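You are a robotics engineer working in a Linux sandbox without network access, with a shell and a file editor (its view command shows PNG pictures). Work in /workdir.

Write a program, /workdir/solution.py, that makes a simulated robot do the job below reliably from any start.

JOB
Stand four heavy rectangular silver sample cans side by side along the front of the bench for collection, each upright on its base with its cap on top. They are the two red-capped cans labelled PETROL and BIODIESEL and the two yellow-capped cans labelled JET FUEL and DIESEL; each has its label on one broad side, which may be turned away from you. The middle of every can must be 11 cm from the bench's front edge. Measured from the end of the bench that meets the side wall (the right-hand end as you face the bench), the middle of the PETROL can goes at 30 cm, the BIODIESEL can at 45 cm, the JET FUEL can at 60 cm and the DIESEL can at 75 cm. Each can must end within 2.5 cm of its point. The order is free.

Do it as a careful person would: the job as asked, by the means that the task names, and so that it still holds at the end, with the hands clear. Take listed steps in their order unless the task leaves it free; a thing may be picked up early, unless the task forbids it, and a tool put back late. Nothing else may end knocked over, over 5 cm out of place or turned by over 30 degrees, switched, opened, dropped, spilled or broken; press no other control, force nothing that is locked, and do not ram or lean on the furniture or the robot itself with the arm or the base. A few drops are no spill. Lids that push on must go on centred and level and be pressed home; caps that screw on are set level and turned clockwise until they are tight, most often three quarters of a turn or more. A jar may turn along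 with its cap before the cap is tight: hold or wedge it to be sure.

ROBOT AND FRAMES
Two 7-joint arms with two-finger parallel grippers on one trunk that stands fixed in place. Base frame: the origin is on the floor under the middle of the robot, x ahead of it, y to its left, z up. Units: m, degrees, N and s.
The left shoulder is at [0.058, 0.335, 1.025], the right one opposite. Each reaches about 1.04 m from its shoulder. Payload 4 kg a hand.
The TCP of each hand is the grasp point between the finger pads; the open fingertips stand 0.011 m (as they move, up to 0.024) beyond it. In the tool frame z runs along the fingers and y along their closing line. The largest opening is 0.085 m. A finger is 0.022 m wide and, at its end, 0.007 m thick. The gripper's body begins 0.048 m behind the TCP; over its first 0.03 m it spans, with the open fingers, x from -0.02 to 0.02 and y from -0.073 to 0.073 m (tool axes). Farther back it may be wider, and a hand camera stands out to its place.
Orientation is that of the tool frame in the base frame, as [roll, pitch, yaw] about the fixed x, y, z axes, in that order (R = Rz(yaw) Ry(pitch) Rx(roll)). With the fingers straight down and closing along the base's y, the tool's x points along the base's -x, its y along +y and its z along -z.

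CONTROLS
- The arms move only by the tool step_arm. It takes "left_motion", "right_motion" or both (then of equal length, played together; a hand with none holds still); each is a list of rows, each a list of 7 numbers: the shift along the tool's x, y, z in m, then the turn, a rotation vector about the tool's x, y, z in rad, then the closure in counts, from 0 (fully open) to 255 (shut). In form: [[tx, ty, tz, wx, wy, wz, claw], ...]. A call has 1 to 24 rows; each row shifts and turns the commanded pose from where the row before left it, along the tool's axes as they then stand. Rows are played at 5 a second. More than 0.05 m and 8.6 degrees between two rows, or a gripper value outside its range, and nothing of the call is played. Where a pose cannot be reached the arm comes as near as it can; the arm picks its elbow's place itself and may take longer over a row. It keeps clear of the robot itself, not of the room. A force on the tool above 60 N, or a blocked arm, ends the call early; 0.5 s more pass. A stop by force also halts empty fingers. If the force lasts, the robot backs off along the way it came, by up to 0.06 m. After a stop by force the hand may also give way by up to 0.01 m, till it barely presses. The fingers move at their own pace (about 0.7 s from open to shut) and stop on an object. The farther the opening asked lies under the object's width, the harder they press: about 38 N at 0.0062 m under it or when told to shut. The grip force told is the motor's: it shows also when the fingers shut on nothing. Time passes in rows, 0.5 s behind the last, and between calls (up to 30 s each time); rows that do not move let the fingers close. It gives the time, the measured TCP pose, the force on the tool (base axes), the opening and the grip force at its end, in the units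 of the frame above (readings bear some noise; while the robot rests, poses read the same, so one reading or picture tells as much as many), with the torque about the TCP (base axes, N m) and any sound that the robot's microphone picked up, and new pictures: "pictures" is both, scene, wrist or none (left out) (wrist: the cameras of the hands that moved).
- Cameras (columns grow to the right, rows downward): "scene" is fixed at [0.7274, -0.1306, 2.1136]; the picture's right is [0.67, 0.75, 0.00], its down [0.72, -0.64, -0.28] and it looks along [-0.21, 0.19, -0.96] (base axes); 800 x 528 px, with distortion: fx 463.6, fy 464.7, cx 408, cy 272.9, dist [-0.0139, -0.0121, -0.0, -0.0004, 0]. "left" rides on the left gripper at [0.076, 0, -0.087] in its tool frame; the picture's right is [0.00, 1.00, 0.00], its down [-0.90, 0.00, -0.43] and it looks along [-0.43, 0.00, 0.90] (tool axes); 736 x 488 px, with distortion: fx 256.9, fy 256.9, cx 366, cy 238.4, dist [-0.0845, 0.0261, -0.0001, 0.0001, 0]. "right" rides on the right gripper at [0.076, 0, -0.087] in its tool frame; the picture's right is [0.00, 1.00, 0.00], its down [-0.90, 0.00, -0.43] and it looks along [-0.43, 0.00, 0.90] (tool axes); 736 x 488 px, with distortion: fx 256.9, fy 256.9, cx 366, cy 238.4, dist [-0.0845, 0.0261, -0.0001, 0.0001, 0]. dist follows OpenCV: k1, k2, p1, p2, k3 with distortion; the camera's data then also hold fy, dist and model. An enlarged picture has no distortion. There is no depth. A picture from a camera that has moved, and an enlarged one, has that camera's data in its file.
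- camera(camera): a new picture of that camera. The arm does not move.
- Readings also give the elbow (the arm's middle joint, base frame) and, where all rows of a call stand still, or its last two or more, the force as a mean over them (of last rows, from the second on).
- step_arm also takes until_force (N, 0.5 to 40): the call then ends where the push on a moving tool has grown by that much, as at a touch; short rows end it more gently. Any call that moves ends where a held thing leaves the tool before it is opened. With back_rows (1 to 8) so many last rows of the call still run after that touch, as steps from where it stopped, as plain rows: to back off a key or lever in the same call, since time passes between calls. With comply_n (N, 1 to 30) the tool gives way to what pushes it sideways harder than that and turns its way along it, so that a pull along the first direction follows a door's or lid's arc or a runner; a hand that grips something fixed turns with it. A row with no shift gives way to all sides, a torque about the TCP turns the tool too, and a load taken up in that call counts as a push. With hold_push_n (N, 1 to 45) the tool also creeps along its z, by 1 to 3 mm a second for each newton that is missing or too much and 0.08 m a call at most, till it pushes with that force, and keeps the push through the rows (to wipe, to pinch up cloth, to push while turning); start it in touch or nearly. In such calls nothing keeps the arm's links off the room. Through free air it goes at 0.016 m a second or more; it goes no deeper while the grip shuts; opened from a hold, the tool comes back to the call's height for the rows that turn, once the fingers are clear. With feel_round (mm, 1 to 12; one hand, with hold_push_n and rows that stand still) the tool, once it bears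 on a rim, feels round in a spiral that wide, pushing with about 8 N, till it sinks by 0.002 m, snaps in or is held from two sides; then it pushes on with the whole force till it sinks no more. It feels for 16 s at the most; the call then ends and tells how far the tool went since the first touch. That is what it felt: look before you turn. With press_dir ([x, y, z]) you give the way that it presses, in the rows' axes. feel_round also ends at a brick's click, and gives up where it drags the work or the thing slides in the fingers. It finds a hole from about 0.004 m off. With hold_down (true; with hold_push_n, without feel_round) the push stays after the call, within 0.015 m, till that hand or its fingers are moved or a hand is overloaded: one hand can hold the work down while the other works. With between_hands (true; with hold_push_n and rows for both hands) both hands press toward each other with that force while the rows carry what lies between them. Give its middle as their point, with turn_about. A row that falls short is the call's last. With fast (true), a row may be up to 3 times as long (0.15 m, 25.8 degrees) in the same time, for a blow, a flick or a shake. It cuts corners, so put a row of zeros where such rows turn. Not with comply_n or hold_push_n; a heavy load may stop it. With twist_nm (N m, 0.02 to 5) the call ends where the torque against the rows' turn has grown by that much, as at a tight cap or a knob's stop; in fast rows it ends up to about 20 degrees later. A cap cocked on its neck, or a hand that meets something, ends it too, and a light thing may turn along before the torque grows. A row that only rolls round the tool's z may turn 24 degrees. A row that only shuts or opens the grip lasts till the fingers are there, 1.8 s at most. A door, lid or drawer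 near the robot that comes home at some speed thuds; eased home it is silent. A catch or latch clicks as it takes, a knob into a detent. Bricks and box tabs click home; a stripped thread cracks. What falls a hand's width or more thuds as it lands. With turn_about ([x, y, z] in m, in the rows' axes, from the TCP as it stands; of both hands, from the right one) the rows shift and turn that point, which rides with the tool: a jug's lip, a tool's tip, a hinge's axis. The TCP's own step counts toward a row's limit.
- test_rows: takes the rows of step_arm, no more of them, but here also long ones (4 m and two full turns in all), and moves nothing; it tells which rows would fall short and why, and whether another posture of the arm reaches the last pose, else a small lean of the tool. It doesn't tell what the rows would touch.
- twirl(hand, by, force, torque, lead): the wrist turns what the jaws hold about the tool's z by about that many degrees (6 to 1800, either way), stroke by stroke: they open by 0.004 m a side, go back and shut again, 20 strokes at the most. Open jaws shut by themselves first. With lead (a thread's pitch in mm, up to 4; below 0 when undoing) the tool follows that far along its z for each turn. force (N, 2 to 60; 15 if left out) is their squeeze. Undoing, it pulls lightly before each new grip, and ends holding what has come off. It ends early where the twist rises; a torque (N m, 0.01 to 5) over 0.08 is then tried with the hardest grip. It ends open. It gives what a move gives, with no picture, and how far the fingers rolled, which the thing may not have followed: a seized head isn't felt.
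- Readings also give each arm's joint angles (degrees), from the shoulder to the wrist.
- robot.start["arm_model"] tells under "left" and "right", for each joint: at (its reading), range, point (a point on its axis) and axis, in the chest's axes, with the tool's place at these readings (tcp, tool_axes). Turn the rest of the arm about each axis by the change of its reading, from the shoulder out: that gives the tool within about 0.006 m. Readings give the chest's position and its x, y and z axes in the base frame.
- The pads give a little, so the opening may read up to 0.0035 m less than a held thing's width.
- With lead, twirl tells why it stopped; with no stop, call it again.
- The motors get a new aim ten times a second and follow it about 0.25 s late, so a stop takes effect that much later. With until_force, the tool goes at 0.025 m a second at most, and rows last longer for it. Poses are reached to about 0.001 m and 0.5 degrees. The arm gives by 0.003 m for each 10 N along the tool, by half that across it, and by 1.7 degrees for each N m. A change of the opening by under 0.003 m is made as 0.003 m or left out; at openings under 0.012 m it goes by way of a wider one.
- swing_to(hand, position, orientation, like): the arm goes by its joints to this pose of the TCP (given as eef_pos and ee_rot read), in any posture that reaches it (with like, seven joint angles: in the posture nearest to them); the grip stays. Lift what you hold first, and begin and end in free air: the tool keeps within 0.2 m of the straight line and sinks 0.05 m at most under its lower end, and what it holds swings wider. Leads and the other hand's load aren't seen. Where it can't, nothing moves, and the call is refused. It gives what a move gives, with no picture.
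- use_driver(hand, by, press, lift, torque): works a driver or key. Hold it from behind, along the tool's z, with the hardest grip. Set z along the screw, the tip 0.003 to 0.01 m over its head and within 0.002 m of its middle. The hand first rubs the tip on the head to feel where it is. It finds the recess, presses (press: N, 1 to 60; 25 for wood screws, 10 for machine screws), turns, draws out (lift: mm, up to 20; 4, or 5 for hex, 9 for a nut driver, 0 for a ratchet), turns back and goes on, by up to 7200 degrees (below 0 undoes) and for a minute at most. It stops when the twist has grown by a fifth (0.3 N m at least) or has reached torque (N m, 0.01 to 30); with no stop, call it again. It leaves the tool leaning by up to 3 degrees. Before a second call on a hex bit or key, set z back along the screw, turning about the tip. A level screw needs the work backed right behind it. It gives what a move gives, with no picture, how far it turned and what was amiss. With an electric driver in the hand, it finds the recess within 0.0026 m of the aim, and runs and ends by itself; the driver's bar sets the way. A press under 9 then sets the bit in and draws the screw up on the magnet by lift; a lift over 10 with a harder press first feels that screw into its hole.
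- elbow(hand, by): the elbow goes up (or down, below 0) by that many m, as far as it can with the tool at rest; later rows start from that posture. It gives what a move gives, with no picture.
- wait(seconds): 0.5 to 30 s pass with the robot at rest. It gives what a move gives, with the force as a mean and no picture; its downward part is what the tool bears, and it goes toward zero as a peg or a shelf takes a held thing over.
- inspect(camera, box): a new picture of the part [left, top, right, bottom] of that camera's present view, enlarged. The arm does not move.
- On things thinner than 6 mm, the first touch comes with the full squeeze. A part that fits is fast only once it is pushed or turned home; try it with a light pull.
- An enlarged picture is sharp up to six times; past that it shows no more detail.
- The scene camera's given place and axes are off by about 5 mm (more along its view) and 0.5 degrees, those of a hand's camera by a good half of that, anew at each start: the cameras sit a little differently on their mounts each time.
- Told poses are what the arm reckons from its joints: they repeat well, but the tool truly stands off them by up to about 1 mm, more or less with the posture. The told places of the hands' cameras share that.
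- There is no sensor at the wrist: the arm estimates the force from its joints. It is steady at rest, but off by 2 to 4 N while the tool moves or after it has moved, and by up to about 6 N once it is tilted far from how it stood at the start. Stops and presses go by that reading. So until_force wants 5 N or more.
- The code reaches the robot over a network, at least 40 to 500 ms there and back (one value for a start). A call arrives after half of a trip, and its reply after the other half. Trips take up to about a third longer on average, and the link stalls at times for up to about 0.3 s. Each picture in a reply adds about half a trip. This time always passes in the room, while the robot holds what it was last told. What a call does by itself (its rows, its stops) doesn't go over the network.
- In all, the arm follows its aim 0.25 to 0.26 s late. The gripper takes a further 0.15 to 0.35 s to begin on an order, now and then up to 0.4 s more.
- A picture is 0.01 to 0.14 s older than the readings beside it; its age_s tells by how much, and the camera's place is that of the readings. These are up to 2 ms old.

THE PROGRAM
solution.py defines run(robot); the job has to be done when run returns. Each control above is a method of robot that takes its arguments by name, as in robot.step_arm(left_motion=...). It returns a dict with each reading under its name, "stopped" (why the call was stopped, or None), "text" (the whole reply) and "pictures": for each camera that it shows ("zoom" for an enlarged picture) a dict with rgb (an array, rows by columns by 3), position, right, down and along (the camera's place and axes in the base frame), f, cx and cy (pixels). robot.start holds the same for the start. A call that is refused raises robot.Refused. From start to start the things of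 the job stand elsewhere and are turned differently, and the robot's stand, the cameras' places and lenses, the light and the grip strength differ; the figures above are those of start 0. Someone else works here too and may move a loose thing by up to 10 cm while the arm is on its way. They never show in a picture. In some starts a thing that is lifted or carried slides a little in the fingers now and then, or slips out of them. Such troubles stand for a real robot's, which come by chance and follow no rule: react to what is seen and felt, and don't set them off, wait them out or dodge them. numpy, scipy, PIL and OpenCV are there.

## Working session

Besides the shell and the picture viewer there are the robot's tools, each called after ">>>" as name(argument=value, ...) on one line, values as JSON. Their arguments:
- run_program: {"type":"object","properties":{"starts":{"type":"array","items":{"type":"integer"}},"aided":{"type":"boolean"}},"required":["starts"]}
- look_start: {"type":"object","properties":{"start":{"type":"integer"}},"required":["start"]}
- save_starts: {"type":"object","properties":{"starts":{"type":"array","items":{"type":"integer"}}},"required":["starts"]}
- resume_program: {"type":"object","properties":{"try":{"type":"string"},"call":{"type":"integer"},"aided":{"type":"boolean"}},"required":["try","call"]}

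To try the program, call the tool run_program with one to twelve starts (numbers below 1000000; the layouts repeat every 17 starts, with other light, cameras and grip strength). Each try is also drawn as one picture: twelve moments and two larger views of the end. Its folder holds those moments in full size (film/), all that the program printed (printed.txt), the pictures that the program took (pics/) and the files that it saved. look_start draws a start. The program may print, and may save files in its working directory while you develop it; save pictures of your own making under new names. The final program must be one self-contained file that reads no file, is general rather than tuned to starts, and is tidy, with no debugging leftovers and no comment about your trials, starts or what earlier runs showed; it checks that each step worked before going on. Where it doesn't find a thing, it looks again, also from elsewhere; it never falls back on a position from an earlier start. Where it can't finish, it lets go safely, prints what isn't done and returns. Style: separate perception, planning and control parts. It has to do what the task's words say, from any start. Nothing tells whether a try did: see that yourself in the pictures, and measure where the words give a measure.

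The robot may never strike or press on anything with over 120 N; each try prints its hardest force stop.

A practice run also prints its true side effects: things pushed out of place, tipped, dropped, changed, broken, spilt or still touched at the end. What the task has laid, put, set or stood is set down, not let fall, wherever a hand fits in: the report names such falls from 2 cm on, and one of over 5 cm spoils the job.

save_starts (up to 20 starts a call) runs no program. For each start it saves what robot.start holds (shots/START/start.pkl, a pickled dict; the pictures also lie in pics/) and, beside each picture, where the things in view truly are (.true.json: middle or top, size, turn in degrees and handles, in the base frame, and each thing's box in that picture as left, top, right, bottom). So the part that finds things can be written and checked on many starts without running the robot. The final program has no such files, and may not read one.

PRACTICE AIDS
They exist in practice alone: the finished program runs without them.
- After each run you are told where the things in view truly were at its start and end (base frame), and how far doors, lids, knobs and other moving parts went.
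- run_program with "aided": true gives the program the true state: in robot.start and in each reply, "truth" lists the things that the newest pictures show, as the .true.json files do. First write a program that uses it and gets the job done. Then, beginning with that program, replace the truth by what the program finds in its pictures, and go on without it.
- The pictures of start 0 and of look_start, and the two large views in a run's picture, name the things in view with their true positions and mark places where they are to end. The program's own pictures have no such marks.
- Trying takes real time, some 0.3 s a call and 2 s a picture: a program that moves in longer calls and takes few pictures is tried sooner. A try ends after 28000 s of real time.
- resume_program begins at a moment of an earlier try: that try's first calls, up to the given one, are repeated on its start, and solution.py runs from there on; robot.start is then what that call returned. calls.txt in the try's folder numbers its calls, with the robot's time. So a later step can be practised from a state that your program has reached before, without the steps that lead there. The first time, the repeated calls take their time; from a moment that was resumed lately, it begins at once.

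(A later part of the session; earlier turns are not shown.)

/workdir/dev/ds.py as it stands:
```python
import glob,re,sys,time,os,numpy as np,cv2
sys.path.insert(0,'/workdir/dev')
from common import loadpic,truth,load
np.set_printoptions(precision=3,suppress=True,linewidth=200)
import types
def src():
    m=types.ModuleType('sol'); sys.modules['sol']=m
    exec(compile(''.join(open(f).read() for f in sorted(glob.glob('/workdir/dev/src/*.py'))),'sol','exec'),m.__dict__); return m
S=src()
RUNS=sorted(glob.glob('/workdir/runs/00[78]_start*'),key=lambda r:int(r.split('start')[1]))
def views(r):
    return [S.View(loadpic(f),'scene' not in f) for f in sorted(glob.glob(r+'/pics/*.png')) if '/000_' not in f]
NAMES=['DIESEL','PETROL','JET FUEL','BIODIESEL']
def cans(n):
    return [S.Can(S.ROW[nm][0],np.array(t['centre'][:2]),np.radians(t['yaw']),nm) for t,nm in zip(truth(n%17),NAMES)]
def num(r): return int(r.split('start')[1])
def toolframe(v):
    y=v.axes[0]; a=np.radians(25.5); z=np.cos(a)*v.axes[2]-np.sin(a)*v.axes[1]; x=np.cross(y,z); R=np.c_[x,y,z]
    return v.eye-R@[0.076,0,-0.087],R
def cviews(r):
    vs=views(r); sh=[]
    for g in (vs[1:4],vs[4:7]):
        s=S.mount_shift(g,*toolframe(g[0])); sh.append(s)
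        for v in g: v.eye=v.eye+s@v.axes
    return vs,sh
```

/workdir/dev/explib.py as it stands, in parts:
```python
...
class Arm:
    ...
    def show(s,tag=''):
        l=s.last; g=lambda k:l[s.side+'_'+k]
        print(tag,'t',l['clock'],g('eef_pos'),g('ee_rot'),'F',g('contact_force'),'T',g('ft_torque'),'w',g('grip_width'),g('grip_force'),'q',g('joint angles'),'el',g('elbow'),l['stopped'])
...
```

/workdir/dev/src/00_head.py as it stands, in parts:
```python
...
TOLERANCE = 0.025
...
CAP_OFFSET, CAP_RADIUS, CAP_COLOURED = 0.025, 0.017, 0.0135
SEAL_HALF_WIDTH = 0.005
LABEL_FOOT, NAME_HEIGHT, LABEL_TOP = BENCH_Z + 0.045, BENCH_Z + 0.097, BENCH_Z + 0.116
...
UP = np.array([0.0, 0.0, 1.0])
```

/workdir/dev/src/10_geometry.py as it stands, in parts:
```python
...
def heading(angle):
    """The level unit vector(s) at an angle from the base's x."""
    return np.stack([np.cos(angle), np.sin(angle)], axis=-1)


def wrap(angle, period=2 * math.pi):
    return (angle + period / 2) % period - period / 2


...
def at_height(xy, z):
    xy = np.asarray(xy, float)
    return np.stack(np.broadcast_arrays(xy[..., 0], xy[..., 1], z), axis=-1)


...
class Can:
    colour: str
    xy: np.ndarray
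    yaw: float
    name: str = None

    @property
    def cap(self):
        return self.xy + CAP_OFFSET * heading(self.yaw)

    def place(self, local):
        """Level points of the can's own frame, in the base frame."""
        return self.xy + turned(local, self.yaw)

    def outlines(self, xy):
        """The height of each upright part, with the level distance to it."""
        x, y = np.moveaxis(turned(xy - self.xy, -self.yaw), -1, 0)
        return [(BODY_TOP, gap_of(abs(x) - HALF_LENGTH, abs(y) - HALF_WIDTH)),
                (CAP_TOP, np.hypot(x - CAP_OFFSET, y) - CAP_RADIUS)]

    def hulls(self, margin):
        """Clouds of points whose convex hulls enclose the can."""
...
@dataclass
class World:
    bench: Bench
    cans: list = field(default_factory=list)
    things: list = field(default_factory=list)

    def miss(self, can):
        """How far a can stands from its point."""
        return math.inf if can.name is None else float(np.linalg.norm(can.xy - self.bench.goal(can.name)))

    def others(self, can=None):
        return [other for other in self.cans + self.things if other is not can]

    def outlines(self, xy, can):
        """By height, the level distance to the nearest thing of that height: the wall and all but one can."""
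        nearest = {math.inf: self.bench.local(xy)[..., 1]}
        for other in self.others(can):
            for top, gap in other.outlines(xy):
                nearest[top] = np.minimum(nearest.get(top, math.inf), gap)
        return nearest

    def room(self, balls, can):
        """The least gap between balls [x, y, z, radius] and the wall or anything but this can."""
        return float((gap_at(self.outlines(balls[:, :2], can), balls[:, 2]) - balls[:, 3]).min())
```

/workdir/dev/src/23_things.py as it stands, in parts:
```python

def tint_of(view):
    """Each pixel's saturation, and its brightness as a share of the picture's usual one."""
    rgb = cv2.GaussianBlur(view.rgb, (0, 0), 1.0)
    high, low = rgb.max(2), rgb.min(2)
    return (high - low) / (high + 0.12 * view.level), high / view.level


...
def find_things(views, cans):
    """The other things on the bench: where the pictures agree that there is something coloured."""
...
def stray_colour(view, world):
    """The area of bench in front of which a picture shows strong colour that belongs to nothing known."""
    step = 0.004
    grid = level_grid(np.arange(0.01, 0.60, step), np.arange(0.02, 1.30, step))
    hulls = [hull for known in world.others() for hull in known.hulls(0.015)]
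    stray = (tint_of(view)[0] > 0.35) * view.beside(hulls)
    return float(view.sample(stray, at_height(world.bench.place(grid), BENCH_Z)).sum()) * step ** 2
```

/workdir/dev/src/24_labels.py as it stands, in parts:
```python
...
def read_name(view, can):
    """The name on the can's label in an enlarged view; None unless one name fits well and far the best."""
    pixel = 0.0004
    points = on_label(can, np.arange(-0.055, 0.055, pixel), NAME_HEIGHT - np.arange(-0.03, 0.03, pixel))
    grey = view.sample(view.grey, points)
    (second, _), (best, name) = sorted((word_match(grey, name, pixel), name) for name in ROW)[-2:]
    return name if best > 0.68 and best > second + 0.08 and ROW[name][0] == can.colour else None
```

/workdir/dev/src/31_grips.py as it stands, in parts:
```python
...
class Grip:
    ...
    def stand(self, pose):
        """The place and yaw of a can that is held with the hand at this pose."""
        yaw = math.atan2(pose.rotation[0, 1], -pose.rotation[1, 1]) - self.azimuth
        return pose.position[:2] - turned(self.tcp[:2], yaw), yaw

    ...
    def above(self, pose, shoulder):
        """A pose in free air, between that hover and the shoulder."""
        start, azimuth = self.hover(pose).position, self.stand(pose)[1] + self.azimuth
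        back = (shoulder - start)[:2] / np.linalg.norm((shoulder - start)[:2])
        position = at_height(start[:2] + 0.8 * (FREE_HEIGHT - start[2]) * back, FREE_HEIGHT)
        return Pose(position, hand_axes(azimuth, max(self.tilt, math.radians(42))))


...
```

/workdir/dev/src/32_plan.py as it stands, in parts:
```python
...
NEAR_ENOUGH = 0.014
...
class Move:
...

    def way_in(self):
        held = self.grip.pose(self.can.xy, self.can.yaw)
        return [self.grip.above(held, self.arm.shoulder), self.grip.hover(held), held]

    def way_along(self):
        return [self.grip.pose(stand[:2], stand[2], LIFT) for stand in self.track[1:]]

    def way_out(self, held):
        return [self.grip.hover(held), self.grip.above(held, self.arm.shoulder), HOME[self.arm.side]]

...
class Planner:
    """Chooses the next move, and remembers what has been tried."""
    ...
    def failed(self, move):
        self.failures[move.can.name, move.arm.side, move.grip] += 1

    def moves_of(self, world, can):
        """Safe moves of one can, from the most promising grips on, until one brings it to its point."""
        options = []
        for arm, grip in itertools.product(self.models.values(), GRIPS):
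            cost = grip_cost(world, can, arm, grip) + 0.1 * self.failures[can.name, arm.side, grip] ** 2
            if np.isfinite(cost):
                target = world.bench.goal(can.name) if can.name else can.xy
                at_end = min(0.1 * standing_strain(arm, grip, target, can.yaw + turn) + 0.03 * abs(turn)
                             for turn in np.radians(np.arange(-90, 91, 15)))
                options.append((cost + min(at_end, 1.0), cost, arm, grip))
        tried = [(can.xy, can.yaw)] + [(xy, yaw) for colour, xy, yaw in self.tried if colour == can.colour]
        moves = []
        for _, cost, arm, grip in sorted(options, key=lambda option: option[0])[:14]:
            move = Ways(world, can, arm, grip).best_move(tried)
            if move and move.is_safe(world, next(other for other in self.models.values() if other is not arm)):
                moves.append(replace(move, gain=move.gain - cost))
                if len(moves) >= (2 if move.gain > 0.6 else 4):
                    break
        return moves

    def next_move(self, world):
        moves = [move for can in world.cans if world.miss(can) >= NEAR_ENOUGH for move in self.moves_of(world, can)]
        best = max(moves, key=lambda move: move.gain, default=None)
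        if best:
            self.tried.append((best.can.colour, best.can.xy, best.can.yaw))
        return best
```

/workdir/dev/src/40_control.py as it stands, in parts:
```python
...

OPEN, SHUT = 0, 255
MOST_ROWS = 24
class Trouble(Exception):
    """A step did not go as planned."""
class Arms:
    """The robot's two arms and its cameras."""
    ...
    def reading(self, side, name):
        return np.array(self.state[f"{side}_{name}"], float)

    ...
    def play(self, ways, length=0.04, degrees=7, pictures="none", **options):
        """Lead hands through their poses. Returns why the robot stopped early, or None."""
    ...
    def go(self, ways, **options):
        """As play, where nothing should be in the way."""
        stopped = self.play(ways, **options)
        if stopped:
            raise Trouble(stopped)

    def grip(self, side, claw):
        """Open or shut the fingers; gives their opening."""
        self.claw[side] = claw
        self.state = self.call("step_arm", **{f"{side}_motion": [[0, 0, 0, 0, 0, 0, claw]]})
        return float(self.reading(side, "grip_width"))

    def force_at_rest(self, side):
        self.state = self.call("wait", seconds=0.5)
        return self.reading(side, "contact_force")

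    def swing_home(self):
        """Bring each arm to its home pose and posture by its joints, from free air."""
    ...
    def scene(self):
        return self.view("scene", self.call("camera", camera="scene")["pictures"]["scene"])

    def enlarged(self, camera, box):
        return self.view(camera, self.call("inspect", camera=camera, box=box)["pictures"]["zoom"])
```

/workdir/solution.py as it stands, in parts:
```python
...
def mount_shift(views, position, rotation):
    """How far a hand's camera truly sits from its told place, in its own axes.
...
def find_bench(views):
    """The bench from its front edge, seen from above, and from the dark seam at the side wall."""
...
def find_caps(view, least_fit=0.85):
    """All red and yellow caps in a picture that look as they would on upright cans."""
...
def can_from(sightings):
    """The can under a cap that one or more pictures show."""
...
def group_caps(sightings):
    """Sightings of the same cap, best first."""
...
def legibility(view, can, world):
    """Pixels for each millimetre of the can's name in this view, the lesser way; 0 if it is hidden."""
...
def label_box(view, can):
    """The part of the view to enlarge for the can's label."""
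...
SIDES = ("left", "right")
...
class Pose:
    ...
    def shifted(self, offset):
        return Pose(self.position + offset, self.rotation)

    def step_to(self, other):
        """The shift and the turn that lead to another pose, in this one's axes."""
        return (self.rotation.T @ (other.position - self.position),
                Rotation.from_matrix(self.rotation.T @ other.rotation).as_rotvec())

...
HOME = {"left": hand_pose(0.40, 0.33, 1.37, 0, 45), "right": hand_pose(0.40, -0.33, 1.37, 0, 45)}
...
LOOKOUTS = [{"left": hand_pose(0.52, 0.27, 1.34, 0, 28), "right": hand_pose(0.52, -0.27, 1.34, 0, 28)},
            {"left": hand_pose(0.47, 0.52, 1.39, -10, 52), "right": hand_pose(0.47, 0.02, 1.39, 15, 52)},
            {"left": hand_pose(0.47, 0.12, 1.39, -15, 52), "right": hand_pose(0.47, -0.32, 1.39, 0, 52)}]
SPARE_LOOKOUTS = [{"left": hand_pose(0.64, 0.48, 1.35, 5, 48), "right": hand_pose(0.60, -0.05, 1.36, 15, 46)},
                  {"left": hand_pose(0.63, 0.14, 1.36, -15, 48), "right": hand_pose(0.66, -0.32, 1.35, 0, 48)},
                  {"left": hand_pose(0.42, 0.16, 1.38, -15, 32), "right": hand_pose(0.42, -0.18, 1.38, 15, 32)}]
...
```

View /workdir/dev/o.png

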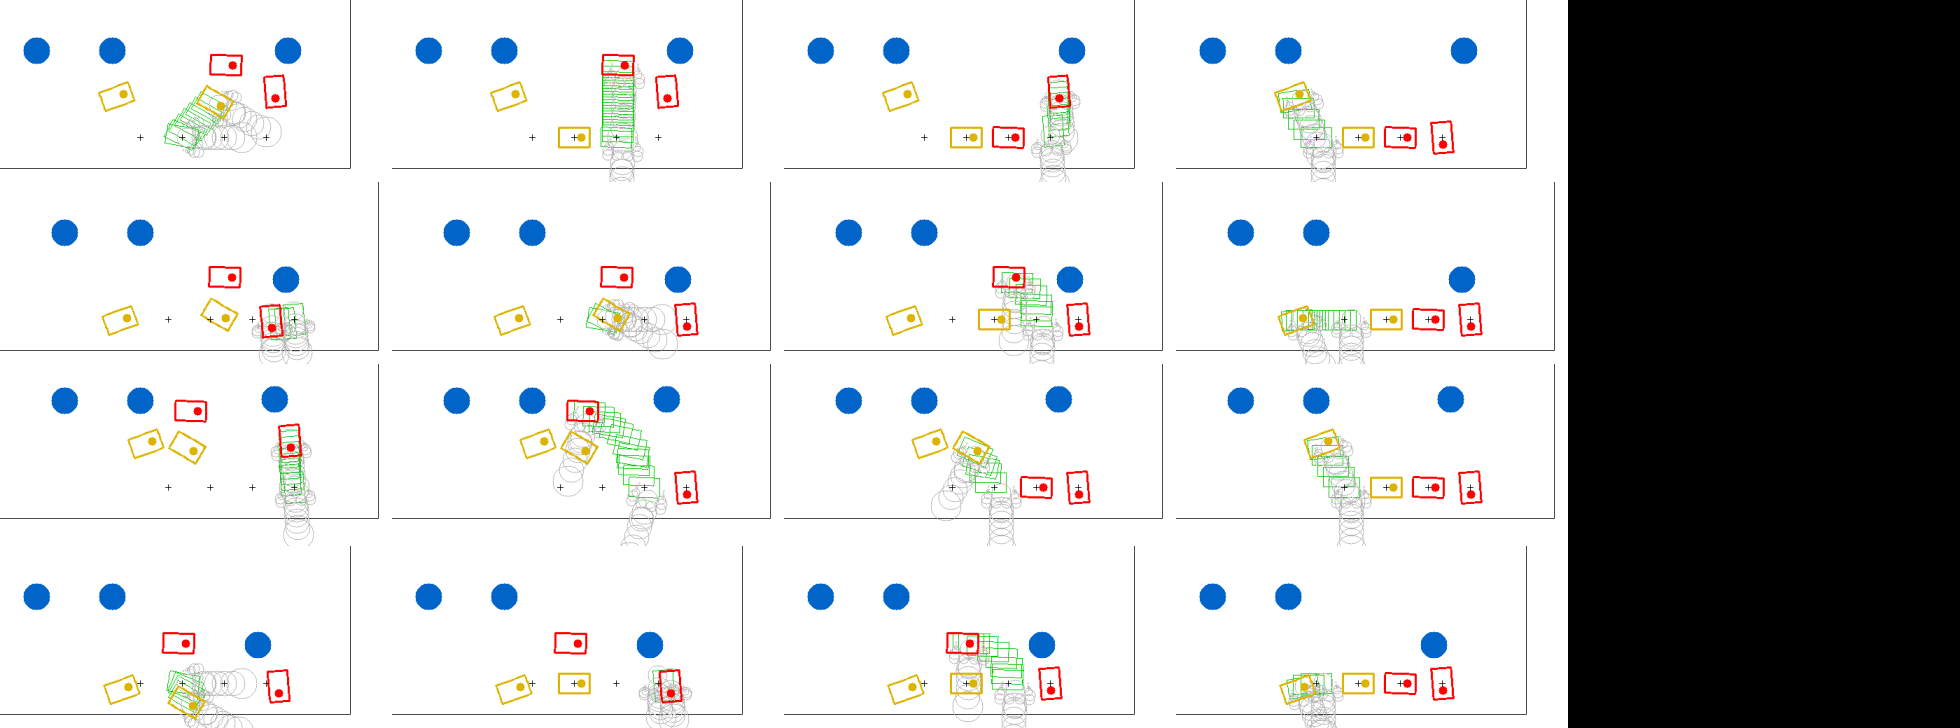

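```bash
cd /workdir/dev; timeout 570 python3 sim.py 1 2 3 5 6 7 9 10 12 13 14 15 16 | cut -c1-100
```

```text
1
   PETROL r body az5>5 t30 len0.13 tight0.021 gain1.53 miss 0.000 9.2s
   JET FUEL r body az60>90 t50 len0.07 tight0.032 gain1.37 miss 0.000 7.5s
   BIODIESEL l cap(0) az-2>-2 t55 len0.24 tight0.035 gain0.91 miss 0.000 3.6s
   DIESEL l cap(0) az20>0 t35 len0.12 tight0.032 gain0.83 miss 0.008 2.3s
2
   PETROL r body az5>5 t30 len0.15 tight0.073 gain1.06 miss 0.000 6.1s
   BIODIESEL r cap(0) az-2>-2 t45 len0.38 tight0.030 gain1.05 miss 0.000 5.6s
   DIESEL l body az-70>-80 t40 len0.14 tight0.073 gain1.01 miss 0.000 4.9s
   JET FUEL r body az60>90 t30 len0.16 tight0.028 gain0.98 miss 0.000 1.3s
3
   PETROL r body az5>5 t30 len0.20 tight0.044 gain1.09 miss 0.000 6.0s
   BIODIESEL l cap(0) az-2>-2 t55 len0.42 tight0.024 gain1.17 miss 0.000 4.7s
   DIESEL l cap(0) az20>0 t45 len0.26 tight0.090 gain0.94 miss 0.000 4.5s
   JET FUEL r body az60>90 t40 len0.17 tight0.024 gain1.00 miss 0.000 1.7s
5
   JET FUEL r body az60>90 t40 len0.15 tight0.021 gain1.58 miss 0.000 8.0s
   BIODIESEL r cap(0) az-2>-2 t55 len0.28 tight0.025 gain1.08 miss 0.000 4.3s
   PETROL r body az5>5 t30 len0.18 tight0.033 gain1.05 miss 0.000 2.6s
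   DIESEL l cap(0) az20>0 t35 len0.15 tight0.032 gain0.84 miss 0.000 1.7s
6
   PETROL r body az5>5 t30 len0.18 tight0.032 gain1.11 miss 0.000 4.0s
   JET FUEL r body az60>90 t40 len0.19 tight0.020 gain1.05 miss 0.000 2.8s
   BIODIESEL r cap(0) az-2>-2 t55 len0.28 tight0.038 gain1.14 miss 0.000 1.8s
   DIESEL l body az-70>-80 t50 len0.15 tight0.039 gain1.00 miss 0.007 0.9s
7
   PETROL r body az5>5 t20 len0.11 tight0.023 gain1.63 miss 0.000 8.3s
   JET FUEL r body az60>10 t20 len0.05 tight0.061 gain1.58 miss 0.000 7.1s
   BIODIESEL r cap(0) az-2>-2 t45 len0.17 tight0.043 gain0.87 miss 0.000 4.6s
   DIESEL l cap(0) az20>0 t35 len0.13 tight0.047 gain0.84 miss 0.000 3.7s
9
   PETROL r body az5>5 t30 len0.29 tight0.044 gain1.31 miss 0.000 6.6s
   BIODIESEL l cap(0) az-2>-2 t55 len0.41 tight0.022 gain1.22 miss 0.000 2.9s
   DIESEL l cap(0) az20>0 t45 len0.35 tight0.085 gain1.00 miss 0.000 2.8s
   JET FUEL l cap(0) az-30>0 t35 len0.21 tight0.031 gain0.88 miss 0.000 1.4s
10
   PETROL r body az5>5 t20 len0.08 tight0.052 gain1.66 miss 0.000 7.6s
   DIESEL l body az-70>0 t20 len0.12 tight0.050 gain1.36 miss 0.000 5.5s
   JET FUEL l cap(0) az-30>0 t35 len0.05 tight0.044 gain1.23 miss 0.000 3.6s
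   BIODIESEL r cap(0) az-2>-2 t35 len0.19 tight0.035 gain0.85 miss 0.000 1.2s
12
   PETROL r body az5>5 t20 len0.07 tight0.037 gain1.46 miss 0.000 6.3s
   JET FUEL r body az60>0 t20 len0.06 tight0.034 gain1.36 miss 0.000 4.6s
   DIESEL l body az-70>0 t20 len0.06 tight0.041 gain1.10 miss 0.000 3.8s
   BIODIESEL r cap(0) az-2>-2 t35 len0.18 tight0.033 gain0.86 miss 0.000 1.3s
13
   BIODIESEL l cap(0) az-2>-2 t55 len0.37 tight0.022 gain1.17 miss 0.000 7.2s
   PETROL r body az5>5 t30 len0.14 tight0.034 gain1.03 miss 0.000 5.1s
   JET FUEL l cap(0) az-30>-90 t45 len0.13 tight0.031 gain0.82 miss 0.000 4.2s
   DIESEL l cap(0) az20>0 t35 len0.11 tight0.048 gain0.82 miss 0.000 2.1s
14
   PETROL r body az5>5 t30 len0.21 tight0.016 gain0.99 miss 0.000 6.7s
   JET FUEL r body az60>90 t50 len0.13 tight0.038 gain1.00 miss 0.000 4.1s
   BIODIESEL l cap(0) az-2>-2 t65 len0.34 tight0.034 gain1.16 miss 0.000 2.3s
   DIESEL l body az-70>-80 t50 len0.11 tight0.038 gain0.97 miss 0.000 1.5s
15
   PETROL r body az5>5 t30 len0.28 tight0.084 gain1.23 miss 0.000 5.8s
   BIODIESEL r cap(0) az-2>-12 t65 len0.42 tight0.028 gain1.25 miss 0.000 3.4s
   JET FUEL r body az60>0 t40 len0.21 tight0.029 gain1.00 miss 0.000 2.3s
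   DIESEL l cap(0) az20>0 t35 len0.31 tight0.049 gain0.98 miss 0.000 1.0s
16
   PETROL r body az5>5 t30 len0.22 tight0.039 gain1.12 miss 0.000 5.4s
   BIODIESEL l cap(0) az-2>-2 t55 len0.44 tight0.018 gain1.14 miss 0.000 3.3s
   DIESEL l cap(0) az20>0 t45 len0.22 tight0.022 gain0.96 miss 0.000 3.9s
   JET FUEL l cap(0) az-30>-90 t45 len0.20 tight0.036 gain0.89 miss 0.000 2.5s
```

```bash
cd /workdir/dev; python3 - <<'EOF'
p='src/32_plan.py'; s=open(p).read()
s=s.replace('''    def way_in(self):''','''    @property
    def length(self):
        return float(np.linalg.norm(np.diff(self.track[:, :2], axis=0), axis=1).sum())

    def finishes(self, world):
        return world.miss(replace(self.can, xy=self.track[-1, :2])) < 0.011

    def way_in(self):''')
s=s.replace("(2 if move.gain > 0.6 else 4)","(2 if move.finishes(world) else 4)")
s=s.replace('''        best = max(moves, key=lambda move: move.gain, default=None)
''','''        direct = [move for move in moves if move.finishes(world)]
        best = (max(direct, key=lambda move: move.gain - 1.5 * move.length + 4 * min(move.tightest, 0.04)) if direct
                else max(moves, key=lambda move: move.gain, default=None))
''')
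s=s.replace('''    def next_move(self, world):
''','''    def next_move(self, world):
        """Short and roomy moves to a can's point come first; failing those, one that makes room or shows a label."""
''')
open(p,'w').write(s)
EOF
cat > src/25_world.py <<'EOF'


def scene_offset(view, cans):
    """The level shift that brings the caps in the scene camera's picture onto the known ones."""
    offsets = [can.cap - cap.xy for cap in find_caps(view) for can in cans
               if can.colour == cap.colour and np.linalg.norm(can.cap - cap.xy) < 0.04]
    return at_height(np.median(offsets, axis=0), 0.0) if len(offsets) > 1 else np.zeros(3)


def find_cans(hand_views, scene):
    """The cans, the best seen first, and the scene camera's error of place, which is taken out of its view."""
    groups = group_caps([cap for view in hand_views for cap in find_caps(view)])
    cans = [can_from(group) for group in sorted(groups, key=len, reverse=True)]
    offset = scene_offset(scene, cans)
    scene.eye = scene.eye + offset
    return cans + [can_from([cap]) for cap in find_caps(scene) if not is_known(cap, cans)], offset


def is_known(cap, cans):
    return any(can.colour == cap.colour and np.linalg.norm(can.cap - cap.xy) < 0.008 + cap.doubt for can in cans)


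def two_of_each(cans):
    return [can for colour in ("red", "yellow") for can in [can for can in cans if can.colour == colour][:2]]


def pass_names_on(before, cans):
    """A can that stands where a named one stood is that can."""
    for old in before:
        same = [can for can in cans if can.colour == old.colour and np.linalg.norm(can.xy - old.xy) < 0.03]
        if len(same) == 1:
            same[0].name = old.name
    name_the_rest(cans)


def name_the_rest(cans):
    """Of two cans of a colour, the second has the name that the first has not."""
    for can, other in itertools.permutations(cans, 2):
        if can.colour == other.colour and can.name is None and other.name is not None:
            can.name = next(name for name, (colour, _) in ROW.items() if colour == can.colour and name != other.name)


def has_changed(views, world):
    """Whether the pictures show a cap or another coloured thing where none is known to be."""
    return any(stray_colour(view, world) > world.stray + STRAY_AREA
               or not all(is_known(cap, world.cans) for cap in find_caps(view)) for view in views)
EOF
python3 - <<'EOF'
p='/workdir/dev/src/10_geometry.py'; s=open(p).read()
s=s.replace('''    things: list = field(default_factory=list)
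''','''    things: list = field(default_factory=list)
    stray: float = 0.0
''').replace('''class World:
    bench''','''class World:
    """What a survey has found; stray is the area of colour that it left unexplained."""
    bench''')
open(p,'w').write(s)
p='/workdir/dev/src/23_things.py'; s=open(p).read()
s=s.replace('''

def tint_of''','''

STRAY_AREA = 0.001


def tint_of''',1)
open(p,'w').write(s)
EOF
cat > src/41_survey.py <<'EOF'


class Surveyor:
    """Leads the cameras over the bench and keeps the picture of the world up to date."""

    def __init__(self, arms):
        self.arms = arms
        self.world = None
        self.calibrated = False

    def visit(self, lookout, **options):
        self.arms.go({side: [pose] for side, pose in lookout.items()}, **options)

    def take_pictures(self, lookouts):
        """(lookout, camera, view) for the hands at each lookout, and last for the scene with the hands at home."""
        shots = []
        for lookout in lookouts:
            self.visit(lookout, pictures="wrist")
            shots += [(lookout, camera, view) for camera, view in self.arms.views().items()]
        if not self.calibrated:
            self.calibrate(shots)
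        self.visit(HOME, pictures="scene")
        return shots + [(HOME, "scene", self.arms.views()["scene"])]

    def calibrate(self, shots):
        for side in SIDES:
            views, pose = [view for _, camera, view in shots[::-1] if camera == side], self.arms.pose(side)
            self.arms.mounts[side] = mount_shift(views, pose.position, pose.rotation)
            for view in views:
                view.eye = view.eye + self.arms.mounts[side] @ view.axes
        self.calibrated = True

    def read_labels(self, world, shots):
        """Enlarge the labels of unnamed cans, the best views first."""
        chances = [(legibility(view, can, world) * (1.0 if view.on_hand else 0.5), can, lookout, camera, view)
                   for can in world.cans if can.name is None for lookout, camera, view in shots]
        for chance, can, lookout, camera, view in sorted(chances, key=lambda entry: -entry[0]):
            if can.name is None and chance > 0.03:
                self.visit(lookout)
                can.name = read_name(self.arms.enlarged(camera, label_box(view, can)), can)
                name_the_rest(world.cans)
        if chances:
            self.visit(HOME)

    def look(self, lookouts):
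        """One round of the lookouts. Returns whether it showed the four cans by name, and nothing unexplained."""
        shots = self.take_pictures(lookouts)
        views = [view for _, _, view in shots]
        found, offset = find_cans(views[:-1], views[-1])
        self.arms.mounts["scene"] += views[-1].axes @ offset
        bench = self.world.bench if self.world else find_bench(views)
        if bench is None:
            return False
        cans = two_of_each(found)
        world = World(bench, cans, find_things(views, cans))
        world.stray = max(stray_colour(view, world) for view in views)
        if len(found) == len(cans):
            pass_names_on(self.world.cans if self.world else [], cans)
        self.read_labels(world, shots)
        self.world = world
        return len(found) == len(cans) == len(ROW) and all(can.name for can in cans) and world.stray < STRAY_AREA

    def survey(self):
        """The world as it is now. Where something is amiss, look again, also from elsewhere."""
        for lookouts in (LOOKOUTS, LOOKOUTS + SPARE_LOOKOUTS, SPARE_LOOKOUTS + LOOKOUTS):
            complete = self.look(lookouts)
            self.arms.swing_home()
            if complete:
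                break
        return self.world
EOF
cat > src/42_carry.py <<'EOF'


class Carrier:
    """Carries out one move. Whatever happens, it stands the can on the bench and brings the open hand home."""

    def __init__(self, arms, world, move):
        self.arms, self.world, self.move = arms, world, move
        self.side, self.can, self.grip = move.arm.side, move.can, move.grip
        self.force_empty = None

    def run(self):
        try:
            self.reach()
            self.pick_up()
            self.carry()
        finally:
            self.put_down()
            self.withdraw()

    def holds(self):
        return (self.arms.claw[self.side] == SHUT
                and abs(self.arms.reading(self.side, "grip_width") - self.grip.width) < 0.006)

    def bears_weight(self):
        """Whether the can hangs free in the fingers."""
        load = self.arms.force_at_rest(self.side) - self.force_empty
        return self.holds() and -load[2] > 0.55 * CAN_WEIGHT

    def check_bench(self, views):
        if has_changed(views.values(), self.world):
            raise Trouble("something on the bench has moved")

    def reach(self):
        """Hover over the can, look at it from close by, and come down round it."""
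        self.arms.go({self.side: self.move.way_in()[:-1]}, pictures="both")
        views = self.arms.views()
        caps = [cap for cap in find_caps(views[self.side]) if cap.colour == self.can.colour
                and np.linalg.norm(cap.xy - self.can.cap) < 0.014 and abs(wrap(cap.yaw - self.can.yaw, math.pi)) < 0.15]
        if not caps:
            raise Trouble("the can is not where it was seen")
        self.can.yaw += wrap(caps[0].yaw - self.can.yaw, math.pi) / 2
        self.can.xy = caps[0].xy - CAP_OFFSET * heading(self.can.yaw)
        self.check_bench(views)
        self.arms.go({self.side: self.move.way_in()[1:]}, length=0.02, until_force=10, pictures="both")
        self.check_bench(self.arms.views())

    def pick_up(self):
        self.force_empty = self.arms.force_at_rest(self.side)
        self.arms.grip(self.side, SHUT)
        if not self.holds():
            raise Trouble("the fingers did not close on the can")
        self.arms.go({self.side: [self.arms.pose(self.side).shifted((LIFT + SAG) * UP)]}, length=0.005)
        if not self.bears_weight():
            raise Trouble("the can did not come up")

    def carry(self):
        """Go slowly along the track. Stop at any touch, and go on only while the can hangs free."""
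        way = self.move.way_along()
        for _ in range(8):
            leg = way[:16]
            stopped = self.arms.play({self.side: leg}, length=0.025, degrees=6, until_force=7, pictures="scene")
            pose = self.arms.pose(self.side)
            self.can.xy, self.can.yaw = self.grip.stand(pose)
            views = self.arms.views()
            if not self.bears_weight():
                raise Trouble("the can no longer hangs free in the fingers")
            done = len(leg) if not stopped else int(np.argmin([np.linalg.norm(np.concatenate(pose.step_to(step)) * [1, 1, 1, 0.06, 0.06, 0.06]) for step in leg]))
            way = way[done:]
            if not way:
                return
            self.check_bench(views)
        raise Trouble("the hand was stopped again and again")

    def put_down(self):
        """Lower the can until the bench takes its weight, then open the fingers."""
        for _ in range(3):
            if not self.holds():
                break
            pose = self.arms.pose(self.side)
            depth = pose.position[2] - self.grip.tcp[2] + 0.008
            self.arms.play({self.side: [pose.shifted(-depth * UP)]}, length=0.004, until_force=8)
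            if not self.bears_weight():
                break
        if self.arms.claw[self.side] == SHUT and self.arms.grip(self.side, OPEN) < 0.08:
            self.arms.grip(self.side, OPEN)

    def withdraw(self):
        pose = self.arms.pose(self.side)
        way = self.move.way_out(pose)
        if pose.position[2] > self.grip.tcp[2] + 0.6 * HOVER:
            way = [self.grip.above(pose.shifted(pose.position - way[0].position), self.move.arm.shoulder), way[-1]]
        else:
            self.arms.go({self.side: way[:1]}, length=0.015)
        self.arms.go({self.side: way[-2:]})
        self.arms.swing_home()
EOF
cat > src/50_job.py <<'EOF'


# ---------------------------------------------------------------------------
# The job
# ---------------------------------------------------------------------------

MOST_ROUNDS = 20


def not_done(world, within):
    """What is still amiss, in words."""
    if world is None:
        return ["the bench was not found"]
    named = {can.name: can for can in world.cans}
    return [f"the {name} can was not found upright" if name not in named
            else f"the {name} can stands {100 * world.miss(named[name]):.1f} cm from its point"
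            for name in ROW if name not in named or world.miss(named[name]) >= within]


def run(robot):
    arms = Arms(robot)
    surveyor, planner = Surveyor(arms), Planner(arms.models)
    idle = 0
    for rounds_left in range(MOST_ROUNDS, -1, -1):
        move = None
        try:
            arms.swing_home()
            world = surveyor.survey()
            if not not_done(world, NEAR_ENOUGH) or not rounds_left:
                break
            move = planner.next_move(world) if world else None
            if move:
                Carrier(arms, world, move).run()
        except Trouble as trouble:
            print(f"{move.can.name or 'Unread can' if move else 'Survey'}: {trouble}")
            if move:
                planner.failed(move)
        idle = 0 if move else idle + 1
        if idle == 2:
            break
    amiss = not_done(surveyor.world, TOLERANCE - 0.004)
    print("Not done: " + "; ".join(amiss) if amiss else "All four cans stand on their points.")
EOF
sed -i 's/^SEAL_HALF_WIDTH = 0.005/SEAL_HALF_WIDTH = 0.005\nCAN_WEIGHT = 10.5/' src/00_head.py
sed -i 's/^OPEN, SHUT = 0, 255/OPEN, SHUT = 0, 255\nSAG = 0.003/' src/40_control.py
cat > tail.py <<'EOF'


# ---- development wrapper ----
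_run = run
def run(robot):
    import time, traceback, pickle
    np.set_printoptions(precision=4, suppress=True, linewidth=200)
    log = open('log.txt', 'w')
    def L(*a): print(*a, file=log, flush=True)
    class Proxy:
        n = 0
        def __getattr__(s, name):
            v = getattr(robot, name)
            if name in ('start', 'Refused'): return v
            def f(**kw):
                Proxy.n += 1
                if Proxy.n > 500: raise RuntimeError('call budget')
                r = v(**kw)
                sides = [x for x in SIDES if x + '_motion' in kw or kw.get('hand') == x] or ([Proxy.side] if name == 'wait' else [])
                t = ''
                if len(sides) == 1:
                    x = Proxy.side = sides[0]; g = lambda k: r[x + '_' + k]
                    t = '%s rows%d %s %s F%s T%s w%s/%s q%s' % (x[0], len(kw.get(x + '_motion', [])), g('eef_pos'), g('ee_rot'), g('contact_force'), g('ft_torque'), g('grip_width'), g('grip_force'), np.round(g('joint angles')).astype(int).tolist())
                L(' ', Proxy.n, r.get('clock'), name, t, list(r.get('pictures', {})), r.get('stopped') or '', [l for l in r['text'].split('\n') if 'sound' in l.lower() or 'heard' in l.lower()] or '')
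                if r.get('truth') and r.get('pictures') and len(sides) == 1:
                    L('      truth', [(np.round(x['centre'], 3).tolist(), round(x['yaw']), x.get('tilt')) for x in r['truth'] if 'can' in x['name']])
                return r
            return f
    def spy(cls, name, show):
        orig = getattr(cls, name)
        def f(s, *a, **k):
            try: r = orig(s, *a, **k)
            except Exception as e: L('!!', name, repr(e)); raise
            L(show(s, r, *a)); return r
        setattr(cls, name, f)
    def W(w): return w and 'bench %s %.2f stray %.1f\n' % (w.bench.corner, np.degrees(w.bench.yaw), w.stray * 1e4) + '\n'.join('    %s %s %s %.0f miss %.3f' % (c.name, c.colour, c.xy, np.degrees(c.yaw), w.miss(c)) for c in w.cans) + '\n    things %s' % [t.xy for t in w.things]
    def M(m):
        if m is None: return 'no move'
        g = m.grip
        return 'MOVE %s %s %s az%.0f>%.0f t%.0f len%.2f tight%.3f gain%.2f end %s' % (m.can.name, m.arm.side, 'body' if g.width > .05 else 'cap(%d)' % round(np.degrees(wrap(g.azimuth - np.pi / 2, np.pi))), np.degrees(wrap(m.track[0, 2] + g.azimuth)), np.degrees(wrap(m.track[-1, 2] + g.azimuth)), np.degrees(g.tilt), m.length, m.tightest, m.gain, m.track[-1])
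    if not getattr(Surveyor, 'spied', 0):
        spy(Surveyor, 'look', lambda s, r, l: 'LOOK %s %s' % (r, W(s.world)))
        spy(Planner, 'next_move', lambda s, r, w: M(r))
        for name in ('reach', 'pick_up', 'carry', 'put_down', 'withdraw'):
            spy(Carrier, name, lambda s, r, name=name: '  ok %s %s %.1f' % (name, s.can.xy, np.degrees(s.can.yaw)))
    t0 = time.process_time()
    try: _run(Proxy())
    except Exception: L(traceback.format_exc()); print('CRASH', traceback.format_exc()[-300:])
    L('cpu', time.process_time() - t0)
EOF
cat > build.sh <<'EOF'
#!/bin/sh
cd /workdir/dev
if [ "$1" = dev ]; then cat src/*.py tail.py > ../solution.py; else cat src/*.py > ../solution.py; fi
python3 -c "import ast;ast.parse(open('/workdir/solution.py').read())" && wc -l ../solution.py
EOF
chmod +x build.sh; ./build.sh dev
```

```text
1369 ../solution.py
```

>>> run_program(starts=[0], aided=true)

```text
start 0: the program ran to its end; ended at 558 s after 192 calls; force stops 0; side effects: none; picture: runs/010_start0/film.png
truly, at the start (base frame, m): sample can middle [0.706, 0.334, 1.092], turned -70.0 degrees; sample can middle [0.724, -0.231, 1.092], turned -175.0 degrees; sample can middle [0.686, -0.017, 1.092], turned -120.0 degrees; sample can middle [0.819, -0.056, 1.092], turned -92.0 degrees
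truly, at the end (base frame, m): sample can middle [0.561, 0.25, 1.092], turned -89.0 degrees; sample can middle [0.562, -0.202, 1.092], turned -177.0 degrees; sample can middle [0.561, 0.098, 1.092], turned -90.0 degrees; sample can middle [0.562, -0.051, 1.092], turned -91.0 degrees
PETROL: the can no longer hangs free in the fingers
BIODIESEL: the can no longer hangs free in the fingers
BIODIESEL: the can no longer hangs free in the fingers
BIODIESEL: the can did not come up
DIESEL: stopped in row 4 (left hand): the held thing left the tool; the commanded pose is now the measured one
All four cans stand on their points.
```

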